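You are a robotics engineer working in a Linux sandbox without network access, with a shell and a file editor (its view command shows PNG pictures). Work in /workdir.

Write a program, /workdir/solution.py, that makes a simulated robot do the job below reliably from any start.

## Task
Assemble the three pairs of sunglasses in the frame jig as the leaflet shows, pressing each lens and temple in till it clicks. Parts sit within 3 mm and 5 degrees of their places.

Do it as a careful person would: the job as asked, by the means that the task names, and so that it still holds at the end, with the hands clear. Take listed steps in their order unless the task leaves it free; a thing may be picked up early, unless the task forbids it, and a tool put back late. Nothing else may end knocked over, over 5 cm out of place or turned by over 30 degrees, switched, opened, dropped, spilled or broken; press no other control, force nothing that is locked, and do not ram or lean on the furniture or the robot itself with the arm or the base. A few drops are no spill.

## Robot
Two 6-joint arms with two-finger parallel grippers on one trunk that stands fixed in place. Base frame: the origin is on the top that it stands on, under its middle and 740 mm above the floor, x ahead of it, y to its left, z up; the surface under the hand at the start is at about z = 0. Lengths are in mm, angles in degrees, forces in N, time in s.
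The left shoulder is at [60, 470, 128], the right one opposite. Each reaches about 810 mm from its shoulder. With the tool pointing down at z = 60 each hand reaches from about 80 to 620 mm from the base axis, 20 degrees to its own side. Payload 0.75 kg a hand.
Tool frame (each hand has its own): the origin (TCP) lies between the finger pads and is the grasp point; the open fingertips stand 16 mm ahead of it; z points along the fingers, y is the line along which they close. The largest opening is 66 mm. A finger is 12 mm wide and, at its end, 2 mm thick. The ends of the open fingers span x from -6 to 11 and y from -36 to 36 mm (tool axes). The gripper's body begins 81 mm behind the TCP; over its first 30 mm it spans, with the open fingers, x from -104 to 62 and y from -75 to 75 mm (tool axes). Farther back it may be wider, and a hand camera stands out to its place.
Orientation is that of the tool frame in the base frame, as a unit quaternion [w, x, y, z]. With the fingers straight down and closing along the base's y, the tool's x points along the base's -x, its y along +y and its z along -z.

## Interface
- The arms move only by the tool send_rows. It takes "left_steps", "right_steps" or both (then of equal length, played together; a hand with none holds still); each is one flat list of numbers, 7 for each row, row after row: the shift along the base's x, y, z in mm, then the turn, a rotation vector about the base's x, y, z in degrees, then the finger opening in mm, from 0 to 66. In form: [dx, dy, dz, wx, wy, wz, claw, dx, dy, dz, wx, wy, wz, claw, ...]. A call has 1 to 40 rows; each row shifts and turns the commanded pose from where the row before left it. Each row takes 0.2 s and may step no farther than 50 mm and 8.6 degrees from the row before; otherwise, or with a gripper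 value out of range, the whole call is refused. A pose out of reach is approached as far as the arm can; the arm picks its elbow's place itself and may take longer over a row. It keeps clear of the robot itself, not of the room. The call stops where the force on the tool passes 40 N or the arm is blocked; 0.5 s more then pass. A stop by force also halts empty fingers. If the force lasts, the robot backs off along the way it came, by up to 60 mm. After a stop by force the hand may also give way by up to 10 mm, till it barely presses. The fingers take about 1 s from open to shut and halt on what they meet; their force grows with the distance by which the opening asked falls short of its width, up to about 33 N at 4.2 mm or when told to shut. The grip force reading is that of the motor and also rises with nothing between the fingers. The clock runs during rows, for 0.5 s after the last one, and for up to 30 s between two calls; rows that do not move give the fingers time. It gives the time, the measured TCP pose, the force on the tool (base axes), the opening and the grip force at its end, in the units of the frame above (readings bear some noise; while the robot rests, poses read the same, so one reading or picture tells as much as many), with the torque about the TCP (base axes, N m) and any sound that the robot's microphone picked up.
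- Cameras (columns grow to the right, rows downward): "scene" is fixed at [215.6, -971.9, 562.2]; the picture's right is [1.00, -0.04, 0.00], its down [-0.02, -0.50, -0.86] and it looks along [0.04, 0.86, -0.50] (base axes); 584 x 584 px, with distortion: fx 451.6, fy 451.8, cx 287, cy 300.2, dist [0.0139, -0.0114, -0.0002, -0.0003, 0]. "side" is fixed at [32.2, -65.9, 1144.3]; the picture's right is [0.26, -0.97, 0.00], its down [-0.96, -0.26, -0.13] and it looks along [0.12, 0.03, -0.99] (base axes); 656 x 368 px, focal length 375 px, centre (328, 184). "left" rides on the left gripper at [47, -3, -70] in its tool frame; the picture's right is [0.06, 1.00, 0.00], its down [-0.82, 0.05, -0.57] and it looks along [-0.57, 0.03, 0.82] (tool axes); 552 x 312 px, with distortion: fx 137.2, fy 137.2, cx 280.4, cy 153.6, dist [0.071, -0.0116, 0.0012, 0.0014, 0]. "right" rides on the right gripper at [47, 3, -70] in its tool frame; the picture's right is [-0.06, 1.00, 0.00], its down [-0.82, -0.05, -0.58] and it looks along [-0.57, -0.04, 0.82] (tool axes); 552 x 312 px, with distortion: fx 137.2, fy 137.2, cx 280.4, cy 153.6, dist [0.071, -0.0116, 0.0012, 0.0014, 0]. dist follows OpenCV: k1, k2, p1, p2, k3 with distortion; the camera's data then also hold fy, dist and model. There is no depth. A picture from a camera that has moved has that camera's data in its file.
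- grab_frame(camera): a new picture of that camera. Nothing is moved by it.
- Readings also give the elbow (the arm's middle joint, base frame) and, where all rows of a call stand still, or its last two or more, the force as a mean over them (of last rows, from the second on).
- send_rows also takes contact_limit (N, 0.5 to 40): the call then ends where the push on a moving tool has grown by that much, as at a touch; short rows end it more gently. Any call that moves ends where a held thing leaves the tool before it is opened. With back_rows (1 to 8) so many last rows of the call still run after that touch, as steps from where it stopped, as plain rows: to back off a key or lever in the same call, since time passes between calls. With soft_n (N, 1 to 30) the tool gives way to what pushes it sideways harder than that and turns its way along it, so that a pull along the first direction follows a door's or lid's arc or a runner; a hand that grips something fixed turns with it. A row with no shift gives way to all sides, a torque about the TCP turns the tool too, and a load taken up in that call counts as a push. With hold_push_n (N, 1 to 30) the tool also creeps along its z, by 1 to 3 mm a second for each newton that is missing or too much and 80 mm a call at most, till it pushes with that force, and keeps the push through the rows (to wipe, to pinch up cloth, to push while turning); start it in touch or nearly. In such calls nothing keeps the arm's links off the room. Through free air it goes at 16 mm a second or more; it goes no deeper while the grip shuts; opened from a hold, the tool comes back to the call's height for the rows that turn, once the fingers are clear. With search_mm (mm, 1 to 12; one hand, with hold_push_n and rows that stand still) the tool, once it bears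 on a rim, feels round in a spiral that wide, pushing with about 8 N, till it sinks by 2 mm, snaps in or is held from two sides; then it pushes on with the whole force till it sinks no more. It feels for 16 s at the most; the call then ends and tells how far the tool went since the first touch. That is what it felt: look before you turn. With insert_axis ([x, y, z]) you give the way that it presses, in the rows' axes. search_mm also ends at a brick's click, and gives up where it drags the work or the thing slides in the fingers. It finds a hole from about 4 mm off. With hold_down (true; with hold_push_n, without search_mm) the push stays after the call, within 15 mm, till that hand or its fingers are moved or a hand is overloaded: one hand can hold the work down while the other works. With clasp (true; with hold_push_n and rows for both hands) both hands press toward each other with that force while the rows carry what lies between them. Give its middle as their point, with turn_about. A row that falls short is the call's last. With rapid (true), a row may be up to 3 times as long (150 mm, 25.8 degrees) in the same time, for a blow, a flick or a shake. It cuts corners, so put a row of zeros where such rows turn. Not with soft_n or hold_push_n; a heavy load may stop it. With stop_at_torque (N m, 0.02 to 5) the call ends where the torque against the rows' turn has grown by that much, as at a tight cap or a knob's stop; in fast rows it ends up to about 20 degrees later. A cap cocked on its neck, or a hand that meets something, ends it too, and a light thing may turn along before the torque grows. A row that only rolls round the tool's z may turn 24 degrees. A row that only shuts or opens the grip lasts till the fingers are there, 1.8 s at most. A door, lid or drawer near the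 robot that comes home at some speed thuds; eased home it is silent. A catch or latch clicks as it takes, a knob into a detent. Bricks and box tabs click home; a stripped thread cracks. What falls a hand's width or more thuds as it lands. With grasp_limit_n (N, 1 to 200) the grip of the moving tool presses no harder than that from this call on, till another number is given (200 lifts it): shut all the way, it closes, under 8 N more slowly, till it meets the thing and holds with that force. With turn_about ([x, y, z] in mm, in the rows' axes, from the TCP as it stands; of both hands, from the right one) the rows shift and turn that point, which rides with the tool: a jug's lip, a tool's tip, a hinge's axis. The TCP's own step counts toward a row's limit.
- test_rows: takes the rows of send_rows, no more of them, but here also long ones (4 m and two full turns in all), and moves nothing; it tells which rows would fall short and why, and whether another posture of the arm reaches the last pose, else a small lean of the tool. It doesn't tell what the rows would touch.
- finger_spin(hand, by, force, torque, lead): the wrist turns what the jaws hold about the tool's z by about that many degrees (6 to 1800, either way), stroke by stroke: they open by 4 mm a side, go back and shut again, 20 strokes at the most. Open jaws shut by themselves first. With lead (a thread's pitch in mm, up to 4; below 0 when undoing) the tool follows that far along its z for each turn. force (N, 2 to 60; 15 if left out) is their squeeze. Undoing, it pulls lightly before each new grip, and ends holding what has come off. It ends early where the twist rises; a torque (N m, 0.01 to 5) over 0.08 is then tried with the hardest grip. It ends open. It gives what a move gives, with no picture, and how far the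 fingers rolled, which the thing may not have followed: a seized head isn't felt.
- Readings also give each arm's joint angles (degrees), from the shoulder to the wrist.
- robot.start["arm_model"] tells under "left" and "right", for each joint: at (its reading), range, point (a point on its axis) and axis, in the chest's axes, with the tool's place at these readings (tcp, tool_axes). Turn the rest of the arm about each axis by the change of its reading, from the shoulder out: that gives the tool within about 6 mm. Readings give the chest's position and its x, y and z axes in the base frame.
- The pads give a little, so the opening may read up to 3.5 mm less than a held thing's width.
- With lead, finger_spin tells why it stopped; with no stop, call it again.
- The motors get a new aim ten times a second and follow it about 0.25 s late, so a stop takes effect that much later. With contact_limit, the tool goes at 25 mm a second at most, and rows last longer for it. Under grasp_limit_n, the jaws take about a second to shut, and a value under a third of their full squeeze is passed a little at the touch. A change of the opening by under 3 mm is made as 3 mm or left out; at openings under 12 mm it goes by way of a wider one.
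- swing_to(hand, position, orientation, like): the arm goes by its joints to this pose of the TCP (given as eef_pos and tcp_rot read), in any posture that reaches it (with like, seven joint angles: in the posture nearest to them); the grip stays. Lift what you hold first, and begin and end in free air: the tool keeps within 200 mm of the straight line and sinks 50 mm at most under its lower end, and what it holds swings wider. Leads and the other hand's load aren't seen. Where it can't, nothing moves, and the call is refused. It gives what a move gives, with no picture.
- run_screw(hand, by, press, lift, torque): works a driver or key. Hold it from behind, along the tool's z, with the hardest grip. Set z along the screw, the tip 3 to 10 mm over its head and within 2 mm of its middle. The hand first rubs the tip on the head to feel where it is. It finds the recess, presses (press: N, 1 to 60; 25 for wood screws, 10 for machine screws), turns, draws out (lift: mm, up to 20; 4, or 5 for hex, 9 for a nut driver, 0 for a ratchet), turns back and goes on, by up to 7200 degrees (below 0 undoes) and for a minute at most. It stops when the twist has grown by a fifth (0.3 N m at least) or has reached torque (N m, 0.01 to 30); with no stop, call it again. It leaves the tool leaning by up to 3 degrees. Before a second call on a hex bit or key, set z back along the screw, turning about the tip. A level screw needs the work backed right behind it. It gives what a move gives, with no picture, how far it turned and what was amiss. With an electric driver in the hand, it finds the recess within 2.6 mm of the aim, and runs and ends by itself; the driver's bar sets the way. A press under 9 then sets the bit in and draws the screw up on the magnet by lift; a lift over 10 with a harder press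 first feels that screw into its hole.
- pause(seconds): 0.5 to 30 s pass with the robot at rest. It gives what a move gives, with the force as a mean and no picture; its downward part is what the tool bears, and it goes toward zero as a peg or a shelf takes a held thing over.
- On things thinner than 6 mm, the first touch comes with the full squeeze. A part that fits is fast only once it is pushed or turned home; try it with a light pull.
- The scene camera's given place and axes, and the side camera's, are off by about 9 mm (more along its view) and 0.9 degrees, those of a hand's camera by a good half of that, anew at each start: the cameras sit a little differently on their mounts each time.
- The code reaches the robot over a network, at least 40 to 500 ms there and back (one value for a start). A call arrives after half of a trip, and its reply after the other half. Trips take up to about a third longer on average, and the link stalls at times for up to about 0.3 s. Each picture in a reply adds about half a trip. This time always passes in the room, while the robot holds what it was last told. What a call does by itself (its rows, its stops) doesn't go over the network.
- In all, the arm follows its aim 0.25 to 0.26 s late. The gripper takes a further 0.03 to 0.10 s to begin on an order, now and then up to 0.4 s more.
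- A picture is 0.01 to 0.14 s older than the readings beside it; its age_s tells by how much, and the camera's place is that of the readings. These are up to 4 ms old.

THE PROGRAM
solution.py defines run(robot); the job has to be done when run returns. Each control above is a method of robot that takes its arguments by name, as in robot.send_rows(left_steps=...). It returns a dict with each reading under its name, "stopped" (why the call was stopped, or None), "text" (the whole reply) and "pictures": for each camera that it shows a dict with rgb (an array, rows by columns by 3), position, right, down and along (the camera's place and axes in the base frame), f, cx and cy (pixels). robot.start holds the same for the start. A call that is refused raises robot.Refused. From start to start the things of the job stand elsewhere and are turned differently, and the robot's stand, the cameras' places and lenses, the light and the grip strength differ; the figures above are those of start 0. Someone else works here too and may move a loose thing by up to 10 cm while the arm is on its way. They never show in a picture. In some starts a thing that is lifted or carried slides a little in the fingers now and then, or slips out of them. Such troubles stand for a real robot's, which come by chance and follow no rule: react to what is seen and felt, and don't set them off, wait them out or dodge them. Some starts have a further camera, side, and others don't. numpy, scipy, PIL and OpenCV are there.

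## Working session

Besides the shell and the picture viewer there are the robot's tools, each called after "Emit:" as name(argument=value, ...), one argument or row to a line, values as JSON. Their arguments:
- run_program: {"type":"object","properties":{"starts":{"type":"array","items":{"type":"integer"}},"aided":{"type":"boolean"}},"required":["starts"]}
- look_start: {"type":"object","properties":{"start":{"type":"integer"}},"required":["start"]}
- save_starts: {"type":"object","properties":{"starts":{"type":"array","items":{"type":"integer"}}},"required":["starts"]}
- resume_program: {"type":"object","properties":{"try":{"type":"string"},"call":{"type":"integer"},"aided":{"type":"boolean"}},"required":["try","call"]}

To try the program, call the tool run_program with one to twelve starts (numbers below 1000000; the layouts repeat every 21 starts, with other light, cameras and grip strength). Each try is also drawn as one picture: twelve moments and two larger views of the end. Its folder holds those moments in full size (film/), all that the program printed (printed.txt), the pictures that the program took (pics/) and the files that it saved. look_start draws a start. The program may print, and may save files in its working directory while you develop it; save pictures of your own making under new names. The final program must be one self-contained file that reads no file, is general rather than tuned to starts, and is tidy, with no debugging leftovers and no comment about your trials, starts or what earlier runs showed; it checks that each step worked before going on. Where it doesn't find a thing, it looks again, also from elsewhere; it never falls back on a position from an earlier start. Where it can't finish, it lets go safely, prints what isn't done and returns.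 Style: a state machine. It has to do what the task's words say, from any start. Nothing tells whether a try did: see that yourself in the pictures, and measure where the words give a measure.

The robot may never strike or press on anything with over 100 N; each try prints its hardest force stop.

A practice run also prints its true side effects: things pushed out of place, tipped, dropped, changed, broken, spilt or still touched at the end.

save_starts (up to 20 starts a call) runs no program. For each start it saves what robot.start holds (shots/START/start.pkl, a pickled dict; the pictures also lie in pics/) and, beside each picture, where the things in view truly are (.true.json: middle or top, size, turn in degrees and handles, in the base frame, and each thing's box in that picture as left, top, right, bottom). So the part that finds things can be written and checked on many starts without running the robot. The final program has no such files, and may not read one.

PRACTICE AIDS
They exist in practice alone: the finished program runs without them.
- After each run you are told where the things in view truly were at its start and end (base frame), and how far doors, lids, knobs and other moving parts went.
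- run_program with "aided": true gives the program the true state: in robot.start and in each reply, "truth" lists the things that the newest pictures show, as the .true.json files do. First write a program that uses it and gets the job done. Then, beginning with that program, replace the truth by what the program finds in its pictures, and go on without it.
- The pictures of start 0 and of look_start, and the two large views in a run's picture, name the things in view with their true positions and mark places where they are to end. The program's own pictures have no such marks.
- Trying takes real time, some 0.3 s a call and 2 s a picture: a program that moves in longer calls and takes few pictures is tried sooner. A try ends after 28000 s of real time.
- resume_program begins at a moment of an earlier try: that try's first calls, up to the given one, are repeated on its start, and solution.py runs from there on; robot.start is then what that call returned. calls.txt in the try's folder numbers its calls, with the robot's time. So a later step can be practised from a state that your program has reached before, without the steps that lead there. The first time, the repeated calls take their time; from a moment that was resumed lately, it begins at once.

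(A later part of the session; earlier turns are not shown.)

```bash
cd /workdir; cat src/d_arm.py src/e_calibration.py
```

```text
# ---------------------------------------------------------------- an arm

class Setback(Exception):
    """A step did not go as planned and has to be tried anew."""


FRICTION_BAND = np.array([0.16, 1.0, 0.5, 0.25, 0.25, 0.22])
JOINT_STIFFNESS = np.array([43.0, 265.0, 227.0, 78.0, 37.0, 10.4])
OPEN, MID_REACH = 66.0, 350.0


class Friction:
    """Running estimate of how far each joint's aim has to lie from the joint: a lead, plus or minus a band."""

    def __init__(self):
        self.state = np.c_[[0, -1.15, -0.4, 0, 0, 0], FRICTION_BAND]
        self.spread = np.array([np.diag([0.5 * band, 0.3 * band]) ** 2 for band in FRICTION_BAND])

    def gap(self, way):
        return self.state[:, 0] + way * self.state[:, 1]

    def learn(self, way, gap, noise, drift):
        """Takes in the gaps at which joints came to rest after a move in the given ways."""
        self.spread += (drift * FRICTION_BAND[:, None, None] * np.diag([1, 0.3])) ** 2
        rows = np.c_[np.abs(way), way]
        shared = np.einsum("nij,nj->ni", self.spread, rows)
        gain = shared / ((shared * rows).sum(1) + (noise * FRICTION_BAND + 0.1) ** 2)[:, None]
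        self.state += gain * (gap - self.gap(way))[:, None]
        self.state[:, 1] = np.clip(self.state[:, 1], 0.5 * FRICTION_BAND, 2.5 * FRICTION_BAND)
        self.spread -= gain[:, :, None] * shared[:, None]


class Arm:
    """One arm with its camera. Poses are true ones in the jig's frame, joints are as they are read."""

    def __init__(self, robot, side):
        self.robot, self.side, self.sign = robot, side, 1 if side == "left" else -1
        start = robot.start
        self.shoulder = np.add(start["chest position"], start["arm_model"][side]["point"][1])
        self.mount, self.offsets, self.friction = shift(-MID_REACH), np.zeros(6), Friction()
        self.claw, self.load, self.grip = OPEN, None, np.eye(4)
        self.note(start)
        self.command = self.read_pose
        self.view = Shot(start["pictures"][side])
        self.read_camera = self.camera = inverse(self.read_pose) @ self.view.pose

    def note(self, reply):
        w, x, y, z = reply[self.side + "_tcp_rot"]
        self.read_pose = frame(Rotation.from_quat([x, y, z, w]).as_matrix(), reply[self.side + "_eef_pos"])
        self.q = backward(self.shoulder, self.read_pose)
        self.opening, self.reply = reply[self.side + "_grip_width"], reply

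    def place(self, q):
        return self.mount @ forward(self.shoulder, q + self.offsets)

    @property
    def pose(self):
        return self.place(self.q)

    @property
    def aim(self):
        return backward(self.shoulder, self.command)

    def joints(self, pose):
        """Joints for a pose; None where it is out of reach."""
        q = backward(self.shoulder, inverse(self.mount) @ pose)
        if q is None or (q - self.offsets < JOINT_LOW).any() or (q - self.offsets > JOINT_HIGH).any():
            return None
        return q - self.offsets

    def reach(self, pose):
        q = self.joints(pose)
        if q is None:
            raise Setback(f"the {self.side} arm cannot reach that far")
        return q

    def bulk(self, q):
        """Points on the hand's body and the forearm."""
        elbow, _, tool = links(self.shoulder, q + self.offsets)
        return carry(self.mount, np.r_[carry(tool, HAND_SKIN), carry(elbow @ ry(q[2] - 90), FOREARM_SKIN)])

    def anchor(self):
        """Gives the arm an absolute goal where it is, so that its commanded pose is known exactly."""
        goal = forward(self.shoulder, self.q + self.friction.gap(0))
        x, y, z, w = Rotation.from_matrix(goal[:3, :3]).as_quat().tolist()
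        self.note(self.robot.swing_to(hand=self.side, position=goal[:3, 3].tolist(), orientation=[w, x, y, z],
                                      like=self.reply[self.side + "_joint angles"]))
        self.command = goal

    def play(self, aims, **options):
        """Sends one row for each joint aim; tells whether all of them ran."""
        for first in range(0, len(aims), 40):
            rows, command = [], self.command
            for aim in aims[first:first + 40]:
                goal = forward(self.shoulder, aim)
                rows += [*difference(goal, command), self.claw]
                command = goal
            self.note(self.robot.send_rows(**{self.side + "_steps": [float(v) for v in rows]}, **options))
            self.command = self.read_pose if self.reply["stopped"] else command
            if self.reply["stopped"]:
                return False
        return True

    def paced(self, aims, length=45.0, angle=8.2):
        """The aims with as many between them as the limits of a row ask for."""
        rows, last = [], self.aim
        for aim in aims:
            ways = [forward(self.shoulder, q) for q in np.linspace(last, aim, 9)]
            longest = np.max([(norm(step[:3]) / length, norm(step[3:]) / angle)
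                              for step in map(difference, ways[1:], ways)])
            rows += list(np.linspace(last, aim, int(8 * longest) + 2)[1:])
            last = aim
        return rows

    def drive(self, aims, length=45.0):
        if not self.play(self.paced(aims, length)):
            raise Setback(f"the {self.side} arm was stopped on its way")

    def travel(self, waypoints):
        """A quick move by the joints through free air."""
        last_leg = waypoints[-1] - [self.q, *waypoints][-2]
        way = np.sign(last_leg) * (np.abs(last_leg) > FRICTION_BAND)
        aims = [q + self.friction.gap(0) for q in waypoints[:-1]] + 2 * [waypoints[-1] + self.friction.gap(way)]
        self.drive(aims, 45.0 if self.load is None else 32.0)
        self.friction.learn(way, self.aim - self.q, 0.35, 0.35)

    def line(self, goal, pace):
        """Joints along the straight way to a pose, and the way each joint turns there."""
        poses = between(self.pose, goal, steps_needed(self.pose, goal, pace, pace / 2))
        path = np.array([self.q] + [self.reach(pose) for pose in poses])
        return path, np.clip(np.diff(path, axis=0) * len(poses) / 0.04, -1, 1)

    def glide(self, goal, pace=6.0, force=None):
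        """A straight move in which each joint's aim leads it by its friction, ending in a push if one is given."""
        path, ways = self.line(goal, pace)
        aims = [q + self.friction.gap(way) for q, way in zip(path, [ways[0], *ways])]
        if force is not None:
            aims += list(aims[-1] + np.linspace(0, 1, 2 + int(norm(force) / 3))[1:, None] * self.strain(force))
        self.drive(aims + aims[-1:])

    def strain(self, force):
        """The turn of the joints' aims with which the fingertips exert a force."""
        slopes = jacobian(self.shoulder, self.q)
        levers = slopes[:3] + np.radians(np.cross(slopes[3:].T, FINGERTIP * self.read_pose[:3, 2])).T
        return np.degrees(np.degrees(levers.T @ (force @ self.mount[:3, :3])) / 1000 / JOINT_STIFFNESS)

    def relax(self):
        """Puts each aim in the middle of its joint's band, so that the arm neither presses nor creeps."""
        self.drive([self.q + self.friction.gap(0)])

    def settle(self, goal, point=(0, 0, FINGERTIP), tolerance=0.4, steps=8):
        """Small steps until a point that rides with the tool stands as it does in the goal."""
        weights = np.array([1, 1, 0.5, 0.5, 0.5, 0.5])
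        for step in range(steps + 1):
            miss = difference(goal @ shift(*point), self.pose @ shift(*point))
            if norm(weights * miss) < tolerance or step == steps:
                break
            slopes = np.array([difference(self.place(self.q + 0.01 * unit_step) @ shift(*point), self.pose @ shift(*point))
                               for unit_step in np.eye(6)]).T * 100 * weights[:, None]
            turns = self.worthwhile(slopes, weights * miss, tolerance)
            way, before = np.sign(turns), self.q
            aim = self.q + turns + self.friction.gap(way)
            self.drive([aim - [0, 0.45 * (way[1] or 1), 0, 0, 0, 0], aim, aim])
            moved = self.q - before
            way = np.where(way == 0, np.sign(moved) * (np.abs(moved) > 0.15), way)
            self.friction.learn(way, self.aim - self.q, 0.1, 0.12)
        return miss

    @staticmethod
    def worthwhile(slopes, miss, tolerance):
        """Turns that remove most of a miss with as few and as smooth-running joints as will do."""
        cost = (0.5 * tolerance) ** 2 * (0.15 + FRICTION_BAND * norm(slopes.T) / 3)
        best, turns = np.inf, np.zeros(6)
        for used in map(np.array, itertools.product((0, 1), repeat=6)):
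            chosen = slopes * used
            trial = np.linalg.solve(chosen.T @ chosen + 1e-3 * np.eye(6), chosen.T @ miss)
            total = norm(chosen @ trial - miss) ** 2 + cost @ used
            if used.any() and total < best:
                best, turns = total, trial
        return turns

    def set_claw(self, claw, rows=3, **options):
        """Opens or shuts the fingers while the arm stands still."""
        self.claw = claw
        self.play([self.aim] * rows, **options)

    def look(self):
        """A picture with the fingers masked out."""
        shot = Shot(self.robot.grab_frame(camera=self.side)["pictures"][self.side])
        self.q = shot.q = backward(self.shoulder, shot.pose @ inverse(self.read_camera))
        shot.opening, shot.tool = self.opening, self.pose
        shot.pose = shot.tool @ self.camera
        shot.free &= 1 - shot.cover(fingers(self.opening), shot.tool, 2)
        return shot

    def foresee(self, tool):
        """The camera as it would stand with the tool in a pose, and what its fingers would leave free."""
        shot = copy.copy(self.view)
        shot.pose = tool @ self.camera
        shot.free = self.view.free & 1 - shot.cover(fingers(self.claw if self.load is None else self.opening), tool, 2)
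        return shot


def viewpoint(target, distance, yaw, tilt=0.0, lean=0.0):
    """Tool pose from which the camera has a clear sight of a point."""
    return shift(*target) @ rz(yaw) @ DOWN @ ry(-tilt) @ rx(lean) @ shift(0.1 * distance - 47, 0, 70 - distance)
# ---------------------------------------------------------------- calibration on the fingers and the jig

def in_tool_frame(arm, shot):
    bare = copy.copy(shot)
    bare.pose, bare.free = arm.read_camera, whole(shot.rgb)
    return bare


def calibrate_camera(arm, shots):
    """Finds where the camera truly sits on the hand."""
    shots = [in_tool_frame(arm, shot) for shot in shots]
    found = fit_fingers(shots, find_fingers(shots[0], shots[0].opening))
    if found.score > 0.6:
        arm.camera = inverse(found.pose) @ arm.read_camera
    return found.score > 0.6


def sighting(shot, found):
    """What a fit of the jig tells: the joints, the jig's pose before the camera, and its weight."""
    spread = np.linalg.inv(found.certainty + 1e-6 * np.eye(6)) + np.diag([0.15, 0.15, 0.15, 0.04, 0.04, 0.04]) ** 2
    axes = np.kron(np.eye(2), found.pose[:3, :3])
    return shot.q, inverse(shot.pose) @ found.pose, np.linalg.cholesky(np.linalg.inv(spread)).T @ axes


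def calibrate_joints(arm, sightings):
    """Finds the arm's place beside the jig and the zero of its joints."""
    q, seen, _ = sightings[0]
    first = forward(arm.shoulder, q) @ arm.camera @ seen
    spreads = np.array([50, 50, 1.0, 20, 0.4, 0.6, 3.0, 2.0, 4.0])

    def mount(x):
        return inverse(shift(first[0, 3] + x[0], first[1, 3] + x[1], x[2]) @ rz(heading(first[:3, 0]) + x[3]))

    def misses(x):
        jigs = [mount(x) @ forward(arm.shoulder, q + np.r_[0, x[4:]]) @ arm.camera @ seen for q, seen, _ in sightings]
        return np.concatenate([s[2] @ difference(jig, np.eye(4)) for s, jig in zip(sightings, jigs)] + [x / spreads])

    x = least_squares(misses, np.zeros(9), loss="soft_l1", f_scale=2.0).x
    arm.mount, arm.offsets = mount(x), np.r_[0, x[4:]]
    return np.sqrt(np.mean(misses(x) ** 2))


CALIBRATION_VIEWS = [  # point on the jig, distance, yaw, tilt, lean and finger opening, for the right arm
    ((0, 0, 12), 210, 110, 18, 0, 45), ((-20, 20, 12), 200, 90, 58, 0, 25), ((20, 0, 12), 200, 45, 35, 0, 66),
    ((0, -20, 12), 200, -10, 30, 0, 35), ((-50, -30, 12), 190, 10, 0, -12, 15), ((-20, 0, 12), 170, 70, 10, 0, 66)]


def first_sighting(room, arm):
    """Looks for the jig from high up, at one place after another."""
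    for x, y, yaw in ((0, 0, 60), (-20, -90, 45), (-20, 90, 75), (-80, 0, 20)):
        q = arm.joints(viewpoint((x, y, 0), 330, -arm.sign * yaw, 12))
        if q is not None:
            room.go(arm, q)
            shot = arm.look()
            found = find_jig(shot)
            if found.score > 0.55 and found.count > 150:
                return shot, found
    raise Setback("the jig is not to be seen")


def calibrate(room, arm):
    """Measures the camera's place against the fingers, and the arm's against the jig."""
    arm.claw = OPEN
    shots = [arm.look()]
    calibrate_camera(arm, shots)
    shot, found = first_sighting(room, arm)
    seen = [(shot, found)]
    calibrate_joints(arm, [sighting(shot, found)])
    for target, distance, yaw, tilt, lean, claw in CALIBRATION_VIEWS:
        mirror = -arm.sign
        q = arm.joints(viewpoint(np.multiply(target, (1, mirror, 1)), distance, mirror * yaw, tilt, mirror * lean))
        if q is None:
            continue
        arm.claw = claw
        room.go(arm, q)
        shot = arm.look()
        shots.append(shot)
        found = fit_jig(shot, np.eye(4))
        if found.score < 0.7:
            found = max(found, find_jig(shot), key=lambda each: each.score)
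        if found.score > 0.55:
            seen.append((shot, found))
            calibrate_joints(arm, [sighting(*pair) for pair in seen])
    if not calibrate_camera(arm, shots) or len(seen) < 4 or calibrate_joints(arm, [sighting(*pair) for pair in seen]) > 5:
        raise Setback(f"the {arm.side} arm's measures of the jig do not agree")
    print("calibrated", arm.side, len(seen), calibrate_joints(arm, [sighting(*pair) for pair in seen]), arm.offsets, difference(inverse(arm.mount), np.eye(4)), [round(f.score, 2) for _, f in seen])  # dev
```

```bash
cd /workdir; cat src/f_room.py src/g_finding.py src/h_handling.py
```

```text
# ---------------------------------------------------------------- the parts, and keeping clear of things

class Part:
    """A front, a lens or a temple; side is 1 for a left one and -1 for a right one."""

    def __init__(self, kind, colour, side=0, pose=None):
        self.kind, self.colour, self.pose, self.done = kind, colour, pose, False
        self.set_side(side)

    def set_side(self, side):
        self.side = side
        if self.kind == "front":
            self.model, self.spine = Model(front_pieces()), front_spine()
        elif self.kind == "lens":
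            self.model, self.spine = Model(lens_pieces(side)), lens_spine(side)
        else:
            self.model, self.spine = Model(temple_pieces(side)), temple_spine(side)

    def __str__(self):
        return f"{self.colour} pair's {('', 'left ', 'right ')[self.side]}{self.kind}"


PART_RADIUS = 3.3


class Room:
    """What stands where, and ways for the arms between it."""

    def __init__(self, arms):
        self.arms, self.parts = arms, []
        self.fixtures = {"jig": (np.eye(4), [JIG_PLATE] + SEATS)}

    def relief(self):
        """A function that gives the height of the fixtures under points."""
        chart = Chart(*WORKPLACE, 2.0)
        cells, heights = chart.points(0), np.zeros(chart.grid.shape[:2])
        for name, (pose, pieces) in self.fixtures.items():
            for piece in pieces:
                if name == "leaflet":
                    pose, piece = pose @ ry(-LEAFLET_LEAN), piece * [9, 1, 1]
                heights = np.maximum(heights, covered(cells, pose, piece, 0) * piece[:, 2].max())

        def floor(points):
            index = np.clip(np.rint((points[..., :2] - chart.grid[0, 0]) / chart.cell), 0, np.subtract(heights.shape, 1))
            return heights[tuple(np.moveaxis(index.astype(int), -1, 0))]
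        return floor

    def gauge(self, arm, skip=()):
        """A function that gives the distance of points from all but the arm itself and the skipped parts."""
        other = self.arms[1 - self.arms.index(arm)]
        blocks = [*self.fixtures.values(), (arm.mount, TRUNK), (other.mount @ shift(*other.shoulder[:2]), PEDESTAL),
                  (arm.mount @ shift(*arm.shoulder[:2]), PEDESTAL)]
        blocks = [(inverse(pose), np.min(pieces, 1), np.max(pieces, 1)) for pose, pieces in blocks]
        held = [each.load for each in self.arms]
        things = [carry(part.pose, part.spine) for part in self.parts
                  if part.pose is not None and part not in skip and part not in held]
        trees = [(cKDTree(np.concatenate(things)), PART_RADIUS)] if things else []
        if other not in skip:
            trees.append((cKDTree(np.r_[other.bulk(other.q), carry(other.pose, finger_skin(other.opening))]), 25.0))

        def distance(points):
            nearest = points[:, 2]
            for into, low, high in blocks:
                local = carry(into, points)[:, None]
                beyond = np.maximum(low - local, local - high)
                nearest = np.minimum(nearest, (norm(np.maximum(beyond, 0)) + np.minimum(beyond.max(-1), 0)).min(1))
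            for tree, radius in trees:
                nearest = np.minimum(nearest, tree.query(points, distance_upper_bound=radius + 30)[0] - radius)
            return nearest
        return distance

    @staticmethod
    def clearance(arm, q, distance):
        """Least distance of the arm and its load from things."""
        points = finger_skin(arm.claw if arm.load is None else arm.opening)
        if arm.load is not None:
            points = np.r_[points, carry(inverse(arm.grip), arm.load.spine)]
        return distance(np.r_[arm.bulk(q), carry(arm.place(q), points)]).min()

    def is_free(self, arm, start, goal, distance, margin):
        """Whether a move by the joints keeps the margin, or near its ends as much as these have."""
        count = int(np.abs(goal - start) @ [10, 10, 8, 4, 4, 2.5] / 22) + 2
        ends = [self.clearance(arm, q, distance) for q in (start, goal)]
        for k in sorted(range(1, count), key=lambda k: -(k & -k)):
            needed = min(margin, ends[0] - 2 + 3 * k, ends[1] - 2 + 3 * (count - k))
            if self.clearance(arm, start + (goal - start) * k / count, distance) < max(needed, 1):
                return False
        return True

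    @staticmethod
    def lifted(arm, q, height):
        """The joints with the tool higher, and drawn in as far as its reach asks for."""
        pose = arm.place(q)
        inward = unit((carry(arm.mount, arm.shoulder) - pose[:3, 3]) * [1, 1, 0])
        for draw in (0, 0.3, 0.7):
            higher = arm.joints(shift(*(height * (draw * inward + [0, 0, 1]))) @ pose)
            if higher is not None and np.abs(higher - q).max() < 15 + height / 2:
                return higher
        return q - [0, height / 8, 0, 0, 0, 0]

    def route(self, arm, goal, skip=()):
        """Waypoints of a free way to the goal's joints."""
        distance = self.gauge(arm, skip)
        heights = sorted(itertools.product((0, 35, 80, 140, 220), repeat=2), key=sum)
        for margin, detour in itertools.product((22, 12), (False, True)):
            for first, last in heights:
                stops = [arm.q] + [self.lifted(arm, arm.q, first)] * (first > 0) + [home(arm)] * detour
                stops += [self.lifted(arm, goal, last)] * (last > 0) + [goal]
                if all(self.clearance(arm, q, distance) > margin for q in stops[1:-1]) and \
                        all(self.is_free(arm, a, b, distance, margin) for a, b in zip(stops, stops[1:])):
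                    return stops[1:]
        raise Setback(f"the {arm.side} arm finds no free way")

    def go(self, arm, goal, skip=()):
        arm.travel(self.route(arm, arm.reach(goal) if goal.ndim == 2 else goal, skip))

    def park(self, arm):
        if np.abs(arm.q - home(arm)).max() > 5:
            self.go(arm, home(arm))


def home(arm):
    """Joints with the hand high up and out of the other arm's way."""
    return backward(arm.shoulder, shift(300, arm.sign * 420, 250) @ DOWN)
# ---------------------------------------------------------------- finding the fixtures and the parts

WORKPLACE = (-330, 340), (-580, 470)
FIXTURES = {"rest": (REST, 1), "tray": (TRAY, -1), "holder": (HOLDER, -1)}


def blend(chart, shots, height, images):
    """Mean of the images' values at the cells, near cameras counting more; 0 where none sees the cell."""
    total, weights = 0, 1e-3
    for shot, image in zip(shots, images):
        values, seen = chart.view(shot, height, image)
        weight = seen * (300 / norm(chart.points(height) - shot.pose[:3, 3])) ** 6
        total, weights = total + weight * values, weights + weight
    return total / weights


def covered(points, pose, corners, margin):
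    """Whether points lie over a box, seen from above."""
    local = carry(inverse(pose), points)[..., :2]
    return ((local > corners[:, :2].min(0) - margin) & (local < corners[:, :2].max(0) + margin)).all(-1)


def find_fixtures(shots):
    """The leaflet, the front rest, the lens tray and the temple holder, as far as they are seen."""
    chart, pale = Chart(*WORKPLACE, 3.0), [np.float32(paleness(shot.rgb)) for shot in shots]
    cells = chart.points(0)
    taken = covered(cells, np.eye(4), JIG_PLATE, 2)
    points, weights = edge_stamp(LEAFLET[0] * [2, 1, 1], 12)
    foot = points[:, 0] < 30
    score, yaw = chart.sweep([blend(chart, shots, 0, pale) * ~taken], [(points[foot], weights[foot])], np.arange(-20, 21))
    _, pose = chart.peaks(np.where(cells[..., 0] > JIG_PLATE[:, 0].max(), score, -1), yaw, 1, 30)[0]
    found = {"leaflet": (pose @ ry(LEAFLET_LEAN), LEAFLET)}
    taken |= covered(cells, pose, LEAFLET[0] * [9, 1.1, 1], 2)
    for name, (pieces, side) in FIXTURES.items():
        layer = np.where(taken, -1, blend(chart, shots, pieces[0][:, 2].max(), pale))
        score, yaw = chart.sweep([layer], [edge_stamp(pieces[0], 9)], np.arange(-90, 90, 2))
        score, pose = chart.peaks(np.where(side * cells[..., 1] > 0, score, -1), yaw, 1, 30)[0]
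        if score > 0.4:
            found[name] = fit_fixture(pieces, shots, pose).pose, pieces
            taken |= covered(cells, found[name][0], pieces[0], 2)
    return found


def fit_fixture(pieces, shots, pose):
    plate = Model(pieces[:1], "pale", spacing=6.0)
    return fit(lambda at, reach: [group for shot in shots for group in plate.observe(shot, at, reach)],
               pose, information(10, 10, 0.01, 0.01, 0.01, 5), (4, 3, 2, 1))


def darkness(shot, distance, width=20.0):
    """How much darker, or less green, each pixel is than the ground within some width around it."""
    rgb = cv2.GaussianBlur(shot.rgb, None, 0.6)
    kernel = cv2.getStructuringElement(cv2.MORPH_ELLIPSE, (2 * int(width * shot.focal[0] / distance / 2) + 3,) * 2)
    light, green = rgb[..., 1].copy(), greenness(rgb)
    ground_light, ground_green = (cv2.morphologyEx(image, cv2.MORPH_CLOSE, kernel) for image in (light, green))
    darker = 1.5 * (1 - light / (ground_light + 1)) * ~is_mat(rgb)
    faded = 1.2 * (1 - green / np.maximum(ground_green, 1)) * (ground_green > 0.12 * ground_light + 4)
    return np.float32(np.clip(np.maximum(darker, faded), 0, 1))


def showing(shots, points, count=4):
    """The pictures that show most of the points from near by."""
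    worth = [shot.sees(shot.pixels(points)).mean() / norm(points.mean(0) - shot.pose[:3, 3]) for shot in shots]
    return [shots[k] for k in np.argsort(worth)[::-1][:count] if worth[k] > 0.35 * max(worth)]


def seek(part, shots, pose, spreads, floor=None, rounds=9):
    """Coarse pose at which a part's middle line runs on dark things, by a narrowing random search."""
    random, middle = np.random.default_rng(0), carry(pose, part.spine).mean(0)
    arms = carry(pose, part.spine) - middle
    images = [darkness(shot, norm(middle - shot.pose[:3, 3])) for shot in shots]
    scales = [shot.focal[0] / norm(middle - shot.pose[:3, 3]) for shot in shots]
    mean, covariance = np.zeros(6), np.diag(np.square(spreads))
    for blur in np.geomspace(4.0, 1.5, rounds):
        steps = random.multivariate_normal(mean, covariance, 500)
        points = arms @ Rotation.from_rotvec(steps[:, 3:], degrees=True).as_matrix().transpose(0, 2, 1) + (middle + steps[:, :3])[:, None]
        total, count = 0, 1.0
        for shot, image, scale in zip(shots, images, scales):
            pixels = shot.pixels(points)
            seen = shot.sees(pixels)
            total = total + (shot.sample(pixels, cv2.GaussianBlur(image, None, blur * scale)) * seen).sum(1)
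            count = count + seen.sum(1)
        score = total / count - 0.002 * norm(steps / spreads) ** 2
        if floor is not None:
            score -= 0.01 * np.abs((points[..., 2] - floor(points)).min(1) - 2.5)
        best = steps[np.argsort(-score)[:40]]
        mean, covariance = best.mean(0), np.cov((best - mean).T, ddof=0) * 1.2 + np.outer(best.mean(0) - mean, best.mean(0) - mean)
    return shift(*middle) @ nudged(np.eye(4), mean) @ shift(*-middle) @ pose, float(np.median(np.sort(total / count)[-40:]))


def fit_part(part, shots, pose, prior, widths=(4, 2.5, 1.5, 1, 0.7)):
    return fit(lambda at, reach: [g for shot in shots for g in part.model.observe(shot, at, reach)], pose, prior, widths)


def lying(side, face):
    """Pose of a temple that lies along x on level ground; face is 1 where its left face is underneath."""
    return shift(-70, 0, 2.5) @ ry(90) @ rz(-90 * face) @ rz(-15 * side)


def tints(part, shots, pose):
    """Colours along a part's middle line."""
    points = carry(pose, part.spine[part.spine[:, 2] > 16] if part.kind == "temple" else part.spine)
    pixels = [shot.pixels(points) for shot in shots]
    return np.concatenate([shot.sample(where[None])[0][shot.sees(where)] for shot, where in zip(shots, pixels)])


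def spot_parts(shots, floor, kinds=("front", "temple")):
    """Everything in the pictures that looks like a front or a temple, the likeliest first."""
    chart, images = Chart(*WORKPLACE, 2.0), [darkness(shot, 300) for shot in shots]
    heights = (3, 12, 22, 36)
    ground = floor(chart.points(0))
    layers = [cv2.GaussianBlur(blend(chart, shots, height, images), None, 0.8) * (ground < 60) for height in heights]
    shapes = [(Part("front", None), np.eye(4), 8), (Part("temple", None, -1), lying(-1, 1), 12), (Part("temple", None, -1), lying(-1, -1), 12)]
    spotted = []
    for shape, rest, count in shapes:
        if shape.kind not in kinds:
            continue
        points = carry(rest, shape.spine)[:, :2]
        peaks = [(score, shift(z=height - 3) @ pose) for height, layer in zip(heights, layers)
                 for score, pose in chart.peaks(*chart.sweep([layer], [(points, 1 / len(points))], np.arange(0, 360, 5)), count, 14)]
        tried = []
        for score, pose in sorted(peaks, key=lambda peak: -peak[0]):
            if score < 0.25 or any(norm(difference(pose, other) * [1, 1, 0, 0, 0, 1]) < 20 for other in tried):
                continue
            tried.append(pose)
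            near = showing(shots, carry(pose @ rest, shape.spine))
            coarse, dark = seek(shape, near, pose @ rest, np.array([6, 6, 8, 8, 8, 5.0]), floor)
            found = fit_part(shape, near, coarse, information(4, 4, 4, 5, 5, 5), (1.5, 1, 0.7))
            part = Part(shape.kind, None, shape.side, found.pose)
            part.score, part.dark, part.peak, part.tints = found.score, dark, score, tints(shape, near, found.pose)
            spotted.append(part)
    distinct = []
    for part in sorted(spotted, key=lambda part: -part.score * part.dark):
        if overlap(part, distinct) < 0.45:
            distinct.append(part)
    return distinct


def overlap(part, others):
    """Share of a part that lies where others lie, seen from above."""
    if not others:
        return 0.0
    tree = cKDTree(np.concatenate([carry(other.pose, other.spine) for other in others]) * [1, 1, 0.3])
    return np.mean(tree.query(carry(part.pose, part.spine) * [1, 1, 0.3])[0] < 6)
# ---------------------------------------------------------------- looking closely, picking up and setting down

def survey(room, arm, turn=0.0):
    """Pictures of the arm's side of the workplace from above."""
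    shots, arm.claw = [], OPEN
    for k, y in enumerate((40, 180, 320) if arm.sign > 0 else (-80, -210, -340, -470)):
        for x in (-110, 110)[::(-1) ** k]:
            poses = [viewpoint((x, y, 0), 280, -arm.sign * (90 - turn), tilt) for tilt in (0, 10, 20, 30, 40)]
            q = next((q for q in map(arm.joints, poses) if q is not None), None)
            if q is not None:
                room.go(arm, q)
                shots.append(arm.look())
    return shots


def effort(start, goal):
    return np.abs(goal - start) @ [1.5, 1.5, 1, 0.5, 0.5, 0.4]


def sights(room, arm, points, distance, count):
    """Joints for some free views of points, from directions well apart."""
    middle, floor, gauge = points.mean(0), room.relief(), room.gauge(arm)
    along = heading(np.linalg.svd((points - middle)[:, :2], full_matrices=False)[2][0])
    camera, options = arm.foresee(np.eye(4)), []
    for yaw, tilt, farther in itertools.product((90, 60, 120, -90, -60, -120), (-25, 0, 20, 38, 52), (1, 1.35)):
        tool = viewpoint(middle, distance * farther, along + yaw, tilt)
        q = arm.joints(tool)
        if q is None:
            continue
        camera.pose = tool @ arm.camera
        rays = points + np.linspace(0.12, 0.9, 10)[:, None, None] * (camera.pose[:3, 3] - points)
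        shown = np.mean(camera.sees(camera.pixels(points)) & (rays[..., 2] > floor(rays)).all(0))
        if shown > 0.5 and room.clearance(arm, q, gauge) > 16:
            options.append((q, unit(camera.pose[:3, 3] - middle), 3 * shown - 2 * farther))
    chosen = []
    while options and len(chosen) < count:
        last = chosen[-1][0] if chosen else arm.q
        worth = [value - effort(last, q) / 300 + 2 * min([norm(way - other[1]) for other in chosen] + [0.8 if chosen else 0.5 * way[2]])
                 for q, way, value in options]
        chosen.append(options.pop(int(np.argmax(worth))))
    return [q for q, _, _ in chosen]


def close_ups(room, arm, points, distance, count):
    shots = []
    for q in sights(room, arm, points, distance, count):
        room.go(arm, q)
        shots.append(arm.look())
    return shots


def pinch(point, yaw, tilt):
    """Tool pose with the lowest corners of the fingertips level with a point, and the pads beside it."""
    rise = 5 * abs(np.sin(np.radians(tilt)))
    return shift(*point) @ shift(z=rise) @ rz(yaw) @ DOWN @ ry(-tilt) @ shift(-PAD_MIDDLE, 0, -FINGERTIP)


def temple_grip(height, slant, face=1, depth=1.6):
    """Tool pose in a temple's frame: across its width, pointing by the slant towards its plug."""
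    return shift(z=height) @ rz(90 * face) @ ry(-90) @ pinch((0, 0, -depth), 0, -slant)


def raised(pose, height):
    return shift(z=height) @ pose
```

```bash
cd /workdir; cat p_common.py p_exp.py p6.py p7.py harness.py lib.py mk.py
```

```text
def snapshot(robot,obj,name='snap'):
    pickle.dump(dict(n=robot.n,obj=to_plain(obj)),open(f'{name}_{robot.n}.pkl','wb'))
def to_plain(o,memo=None):
    memo={} if memo is None else memo
    if id(o) in memo: return memo[id(o)]
    if isinstance(o,Spy): return '<robot>'
    if isinstance(o,np.ndarray) and o.ndim==3 and o.shape[2]==3 and o.shape[1]>500: return {'<rgb>':o.astype(np.uint8)}
    if type(o).__name__ in globals() and hasattr(o,'__dict__') and not callable(o):
        d=memo[id(o)]={'<class>':type(o).__name__}
        for k,v in o.__dict__.items(): d[k]=to_plain({a:b for a,b in v.items() if a!='pictures'} if k=='reply' else v,memo)
        return d
    if isinstance(o,list): return [to_plain(v,memo) for v in o]
    if isinstance(o,tuple): return tuple(to_plain(v,memo) for v in o)
    if isinstance(o,dict): return {k:to_plain(v,memo) for k,v in o.items()}
    return o
def from_plain(o,robot,memo=None):
    memo={} if memo is None else memo
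    if id(o) in memo: return memo[id(o)]
    if isinstance(o,str) and o=='<robot>': return robot
    if isinstance(o,dict) and '<rgb>' in o: return np.float32(o['<rgb>'])
    if isinstance(o,dict) and '<class>' in o:
        c=globals()[o['<class>']]; x=memo[id(o)]=c.__new__(c)
        for k,v in o.items():
            if k!='<class>': setattr(x,k,from_plain(v,robot,memo))
        return x
    if isinstance(o,list): return [from_plain(v,robot,memo) for v in o]
    if isinstance(o,tuple): return tuple(from_plain(v,robot,memo) for v in o)
    if isinstance(o,dict): return {k:from_plain(v,robot,memo) for k,v in o.items()}
    return o
def restore(robot,path):
    d=pickle.load(open('/workdir/runs/'+path,'rb')); robot.n=d['n']; return from_plain(d['obj'],robot)
def start_up(robot):
    L,R=Arm(robot,'left'),Arm(robot,'right'); room=Room([L,R])
    for a in (R,L):
        a.anchor()
        if a.pose[2,3]<200: a.travel([room.lifted(a,a.q,200-a.pose[2,3])])
    room.park(R); calibrate(room,L); shots=survey(room,L); room.park(L); R.mount=L.mount; calibrate(room,R); shots+=survey(room,R)
    room.fixtures.update(find_fixtures(shots)); P=spot_parts(shots,room.relief())
    room.parts=[p for p in P if p.kind=='front'][:3]+sorted([p for p in P if p.kind=='temple'],key=lambda p:-p.score)[:6]
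    for p in room.parts:
        r,g,b=np.median(p.tints,0); p.colour='black' if r<1.06*g else 'red' if r>1.62*g else 'brown'; print(p,p.pose[:3,3],p.score)
    return room,L,R
def other(room,arm): return room.arms[1-room.arms.index(arm)]
def inspect(room,arm,part,count=2,d=130):
    arm.claw=OPEN; room.park(other(room,arm))
    shots=close_ups(room,arm,carry(part.pose,part.spine),d,count)
    coarse=part.pose if part.kind=='lens' else seek(part,shots,part.pose,np.array([3,3,3,4,4,3.]))[0]
    f=fit_part(part,shots,coarse,information(4,4,4,5,5,5) if part.kind!='lens' else information(4,4,1,.5,.5,4),(3,2,1,.7))
    print('inspect',part,[s.n for s in shots],f.score,f.count,difference(f.pose,part.pose),'->',difference(f.pose,np.eye(4)),np.median(tints(part,shots,f.pose),0)); part.pose=f.pose; return f
def grip_ok(room,arm,pose,grip,opening,skip):
    g=room.gauge(arm,skip); worst=99
    for h in (0,12,30):
        q=arm.joints(raised(pose@grip,h))
        if q is None: return -99
        tips=carry(raised(pose@grip,h+1),finger_skin(opening)); worst=min(worst,g(tips).min(),g(arm.bulk(q)).min()-8)
    return worst
def pick(room,arm,part,grip,opening,touch=False):
    arm.claw=opening; room.go(arm,raised(part.pose@grip,28),[other(room,arm)]); shot=arm.look()
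    f=fit_part(part,[shot],part.pose,information(1.5,1.5,.7,1,1,1),(3,2,1,.7)); print('hover',shot.n,f.score,f.count,difference(f.pose,part.pose)); part.pose=f.pose
    goal=part.pose@grip; arm.glide(raised(goal,8)); m=arm.settle(raised(goal,8),tolerance=.8,steps=3)
    arm.glide(goal,4,force=np.array([0,0,-3.]) if touch else None); m0=difference(goal,arm.pose)
    if not touch: m=arm.settle(goal,tolerance=.5,steps=5)
    print('down',m0,m); arm.set_claw(0,7); arm.load,arm.grip=part,inverse(part.pose)@arm.pose; print('shut',arm.opening,arm.reply[arm.side+'_gripper_force'],difference(arm.grip,grip))
    arm.glide(raised(arm.pose,30),8); in_hand(arm)
def in_hand(arm):
    part=arm.load; shot=arm.look(); was=shot.tool@inverse(arm.grip)
    f=fit_part(part,[shot],was,information(1.5,1.5,1.5,3,3,3),(6,4,2,1,.7)); print('in hand',shot.n,f.score,f.count,arm.opening,difference(inverse(shot.tool)@f.pose,inverse(arm.grip)),'sd',np.sqrt(np.diag(np.linalg.inv(f.certainty+1e-6*np.eye(6)))))
    arm.grip=inverse(f.pose)@shot.tool; return shot
def jig_error(room,arm,shot):
    bare=copy.copy(shot); bare.free=shot.free.copy()
    for p in room.parts:
        bare.free&=1-shot.cover(p.model.pieces,shot.tool@inverse(arm.grip) if p is arm.load else p.pose,2)
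    f=fit(lambda T,r:JIG.observe(bare,T,r),np.eye(4),information(1.5,1.5,1.5,.3,.3,.3),(2,1,.7)); print('jig',f.score,f.count,difference(f.pose,np.eye(4))); return f.pose
def place_front(room,arm,part,off=(0,0,0)):
    target=shift(STATIONS[part.colour],0,JIG_TOP)
    room.go(arm,raised(target@arm.grip,30)); shot=in_hand(arm); goal=shift(*off)@jig_error(room,arm,shot)@target@arm.grip; mid=inverse(arm.grip)[:3,3]
    arm.glide(raised(goal,10)); m=arm.settle(raised(goal,10),mid,.5,6); arm.glide(goal,3,force=np.array([0,0,-4.])); print('front down',m,difference(arm.pose@inverse(arm.grip),target))
    arm.relax(); arm.set_claw(arm.opening+12,4); arm.load=None; part.pose=target; arm.glide(raised(arm.pose,25),8)
def do_front(room,part):
    target=shift(STATIONS[part.colour],0,JIG_TOP); L,R=room.arms
    inspect(room,L if part.pose[1,3]>-30 else R,part); opts=[]
    for arm,eye,yaw,tilt in itertools.product(room.arms,(1,-1),(90,-90),(0,12,24,34,-12)):
        grip=pinch((-.4,eye*EYE_CENTRE,.3),yaw,tilt); skip=[part,other(room,arm)]
        a=grip_ok(room,arm,part.pose,grip,58,skip)
        if a>0: opts.append((min(a,2)+min(grip_ok(room,arm,target,grip,58,skip),1)*3-abs(tilt)/20,a,arm,grip,(eye,yaw,tilt)))
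    s,a,arm,grip,tag=max(opts,key=lambda o:o[0]); print('grip',s,a,arm.side,tag)
    room.park(other(room,arm)); pick(room,arm,part,grip,58); place_front(room,arm,part); inspect(room,arm,part)
def lens_part(room,colour,side):
    row={'green':76,'grey':0,'orange':-76}[LENS_COLOURS[colour]]
    p=Part('lens',colour,side,room.fixtures['tray'][0]@shift(row+1,37*side,23.5)); room.parts.append(p); return p
def press(arm,top=36,step=4):
    base=arm.q+arm.friction.gap(arm.line(raised(arm.pose,-1),6)[1][-1]); P=arm.pose
    for F in range(step,top+1,step):
        aim=base+arm.strain(np.array([0,0,-F*1.])); ok=arm.play(arm.paced([aim,aim]))
        print('  F',F,difference(arm.pose,P),arm.reply[arm.side+'_force'],{k:v for k,v in arm.reply.items() if 'sound' in k or 'hear' in k})
        if 'click' in arm.reply['text'] or not ok: break
    arm.relax()
def do_lens(room,front,side,off,depth,tilt):
    R=room.arms[1]; part=lens_part(room,front.colour,side); inspect(room,R,part,2,120)
    grip=pinch((-1.2,0,depth),90,tilt); pick(room,R,part,grip,46)
    target=front.pose@shift(0,side*EYE_CENTRE,RIM_TOP)
    room.go(R,raised(target@R.grip,30)); shot=R.look(); shot.free&=1-shot.cover(part.model.pieces,shot.tool@inverse(R.grip),3)
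    f=fit_part(front,[shot],front.pose,information(1.5,1.5,.7,.3,.3,.5),(3,2,1,.7)); print('front',shot.n,f.score,f.count,difference(f.pose,front.pose))
    target=f.pose@shift(off[0],side*EYE_CENTRE+off[1],RIM_TOP); goal=target@R.grip; mid=inverse(R.grip)[:3,3]; up=1-min(depth,0)
    R.glide(raised(goal,up+4)); m=R.settle(raised(goal,up),mid,.4,12); print('settled',m); R.look()
    R.glide(raised(goal,-1),2,force=np.array([0,0,-3.])); print('down',difference(R.pose@inverse(R.grip),target)); R.look()
    R.relax(); R.set_claw(R.opening+8,4); R.load=None; R.glide(raised(R.pose,30),8); shot=R.look()
    part.pose=target; R.set_claw(0,5)
    P=pinch(target[:3,3]+[-1,0,2],90,tilt); R.glide(raised(P,4)); R.settle(raised(P,4),tolerance=1,steps=3); R.glide(raised(P,-3),2); print('tip',carry(R.pose,[PAD_MIDDLE,0,FINGERTIP])-target[:3,3]); press(R)
    R.glide(raised(R.pose,30),8); R.set_claw(OPEN,5); R.look(); part.pose=raised(target,-3)
def run(robot):
  robot=Spy(robot)
  try:
    room,L,R=start_up(robot); snapshot(robot,room)
    for part in sorted(room.parts[:3],key=lambda p:norm(p.pose[:2,3])):
        do_front(room,part); snapshot(robot,room)
  except Exception: print(traceback.format_exc())
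  finally: dump()
def run(robot):
  robot=Spy(robot)
  try:
    room=restore(robot,'014_start15/snap_163.pkl'); F={p.colour:p for p in room.parts[:3]}
    for colour,side,off,depth,tilt in (('black',-1,(0,0),0,0),('black',1,(1,0),-1,0),('brown',-1,(0,1.5),-1,0)):
        do_lens(room,F[colour],side,off,depth,tilt); snapshot(robot,room)
  except Exception: print(traceback.format_exc())
  finally: dump()
"""dev only: logging wrapper; exec'd after the sources"""
import pickle,time,os,builtins,traceback
np.set_printoptions(precision=2,suppress=True,linewidth=200)
cv2.setNumThreads(1)
LOG=[]; _dev=open('dev.txt','w',buffering=1); _spy=[None]
def print(*a,**k): builtins.print(f'[{_spy[0].n if _spy[0] else 0}]',*[round(float(x),2) if isinstance(x,float) else x for x in a],**k,file=_dev)
class Spy:
    def __init__(s,robot,n=0): s.r=robot; s.start=robot.start; s.Refused=robot.Refused; s.n=n; s.truth=robot.start.get('truth'); s.t=robot.start.get('t',0); _spy[0]=s
    def __getattr__(s,k):
        f=getattr(s.r,k)
        def g(**kw):
            r=f(**kw); s.n+=1; s.t=r.get('t',s.t)
            if r.get('truth'): s.truth=r['truth']
            if k!='grab_frame': LOG.append(dict(kind=k,n=s.n,kw=kw,r={a:b for a,b in r.items() if a!='pictures'}))
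            extra=[l for l in r.get('text','').split('\n') if l and not l.startswith(('t:','left','right','chest'))]
            if k!='grab_frame' and (r.get('stopped') or extra): print(f'   >> t={s.t}',r.get('stopped'),'|'.join(extra)[:400])
            return r
        return g
_look=Arm.look
def pack(s):
    d=dict(s.__dict__); d['rgb']=d['rgb'].astype(np.uint8); return d
def look(self,*a,**k):
    shot=_look(self,*a,**k); shot.n=self.robot.n
    pickle.dump(dict(side=self.side,shot=pack(shot),truth=self.robot.truth),open(f'shot_{shot.n}.pkl','wb')); return shot
Arm.look=look
def dump():
    pickle.dump(LOG,open('log.pkl','wb')); print('cpu',time.process_time(),'t',_spy[0].t)
import os,glob,pickle,time
os.environ.setdefault('OMP_NUM_THREADS','1'); os.environ.setdefault('OPENBLAS_NUM_THREADS','1')
_here=os.environ.get('SRC','/workdir/src')
for _f in sorted(glob.glob(_here+'/*.py')): exec(compile(open(_f).read(),_f,'exec'))
np.set_printoptions(precision=2,suppress=True,linewidth=200)
cv2.setNumThreads(1)
def load(run): return pickle.load(open(glob.glob(f'/workdir/runs/{run}/log.pkl')[0],'rb'))
def draw(shot,items,s=3,crop=None,gamma=0.8):
    """items: (pieces,pose) or points"""
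    im=cv2.resize((255*(shot.rgb[...,::-1]/255)**gamma).astype(np.uint8),None,fx=s,fy=s,interpolation=cv2.INTER_CUBIC)
    C=[(0,255,255),(255,0,255),(255,255,0),(0,128,255),(255,255,255)]; allp=[]
    for k,it in enumerate(items):
        P=silhouette(shot,it[0],it[1],2.0)[0] if isinstance(it,tuple) else np.reshape(it,(-1,3))
        uv=(shot.pixels(P)+0.5)*s-0.5; allp.append(uv)
        for u in uv:
            if np.abs(u).max()<1e4: cv2.circle(im,(int(u[0]*16),int(u[1]*16)),12,C[k%5],-1,cv2.LINE_AA,4)
    if crop:
        c=np.median(allp[0],0) if crop[0]<0 else None; w,h=abs(crop[0])*s,crop[1]*s
        if c is None: c=(allp[0].min(0)+allp[0].max(0))/2
        im=cv2.getRectSubPix(im,(int(w),int(h)),(float(np.round(c[0])),float(np.round(c[1]))))
    return im
from util import sheet,plot
def unpack(d):
    s=Shot.__new__(Shot); s.__dict__.update(d); s.rgb=s.rgb.astype(np.float32); return s
def shots(run):
    out=[]
    for e in load(run):
        if e['kind']=='shot': s=unpack(e['shot']); s.side=e['side']; s.truth=e['truth']; s.n=e['n']; out.append(s)
    return out
def ortho(shot,T,xs,ys,res=.15,gamma=.8,grid=10):
    """view of plane z=0 of frame T; x to the right, y up"""
    X,Y=np.meshgrid(np.arange(*xs,res),np.arange(ys[1],ys[0],-res)); P=carry(T,np.dstack([X,Y,0*X]))
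    im=cv2.remap(shot.rgb,shot.pixels(P).astype(np.float32),None,cv2.INTER_CUBIC)
    im=np.ascontiguousarray((255*(np.clip(im[...,::-1],0,255)/255)**gamma).astype(np.uint8))
    if grid:
        for x in np.arange(np.ceil(xs[0]/grid)*grid,xs[1],grid):
            for y in np.arange(np.ceil(ys[0]/grid)*grid,ys[1],grid):
                cv2.circle(im,(int((x-xs[0])/res),int((ys[1]-y)/res)),3 if x==0 or y==0 else 1,(0,255,255),-1)
    return im
def mounts(run): e=load(run)[-1]; return dict(left=e['mounts'][0],right=e['mounts'][1]),e['T']
class Spy: pass
exec(open('/workdir/p_common.py').read().split('def snapshot')[1].join(['def snapshot','']))
def snap(run,k=-1):
    f=sorted(glob.glob(f'/workdir/runs/{run}/snap_*.pkl'),key=lambda f:int(f.split('_')[-1][:-4]))[k]
    return from_plain(pickle.load(open(f,'rb'))['obj'],None)

def shot_at(run,n):
    d=pickle.load(open(glob.glob(f'/workdir/runs/{run}/shot_{n}.pkl')[0],'rb')); s=unpack(d['shot']); s.side=d['side']; s.truth=d['truth']; return s
def shot_ids(run): return sorted(int(f.split('_')[-1][:-4]) for f in glob.glob(f'/workdir/runs/{run}/shot_*.pkl'))
def label(im,t): return cv2.putText(np.ascontiguousarray(im),str(t),(5,22),0,.7,(0,255,255),2)
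"""mk.py [probe.py]: dev build of solution.py; 'final' = sources only"""
import sys,glob
src='\n\n'.join(open(f).read() for f in sorted(glob.glob('/workdir/src/*.py')))
if sys.argv[1:]!=['final']:
    src+='\n\n'+open('/workdir/harness.py').read()
    for f in sys.argv[1:]: src+='\n\n'+open(f).read()
compile(src,'solution.py','exec'); open('/workdir/solution.py','w').write(src)
```

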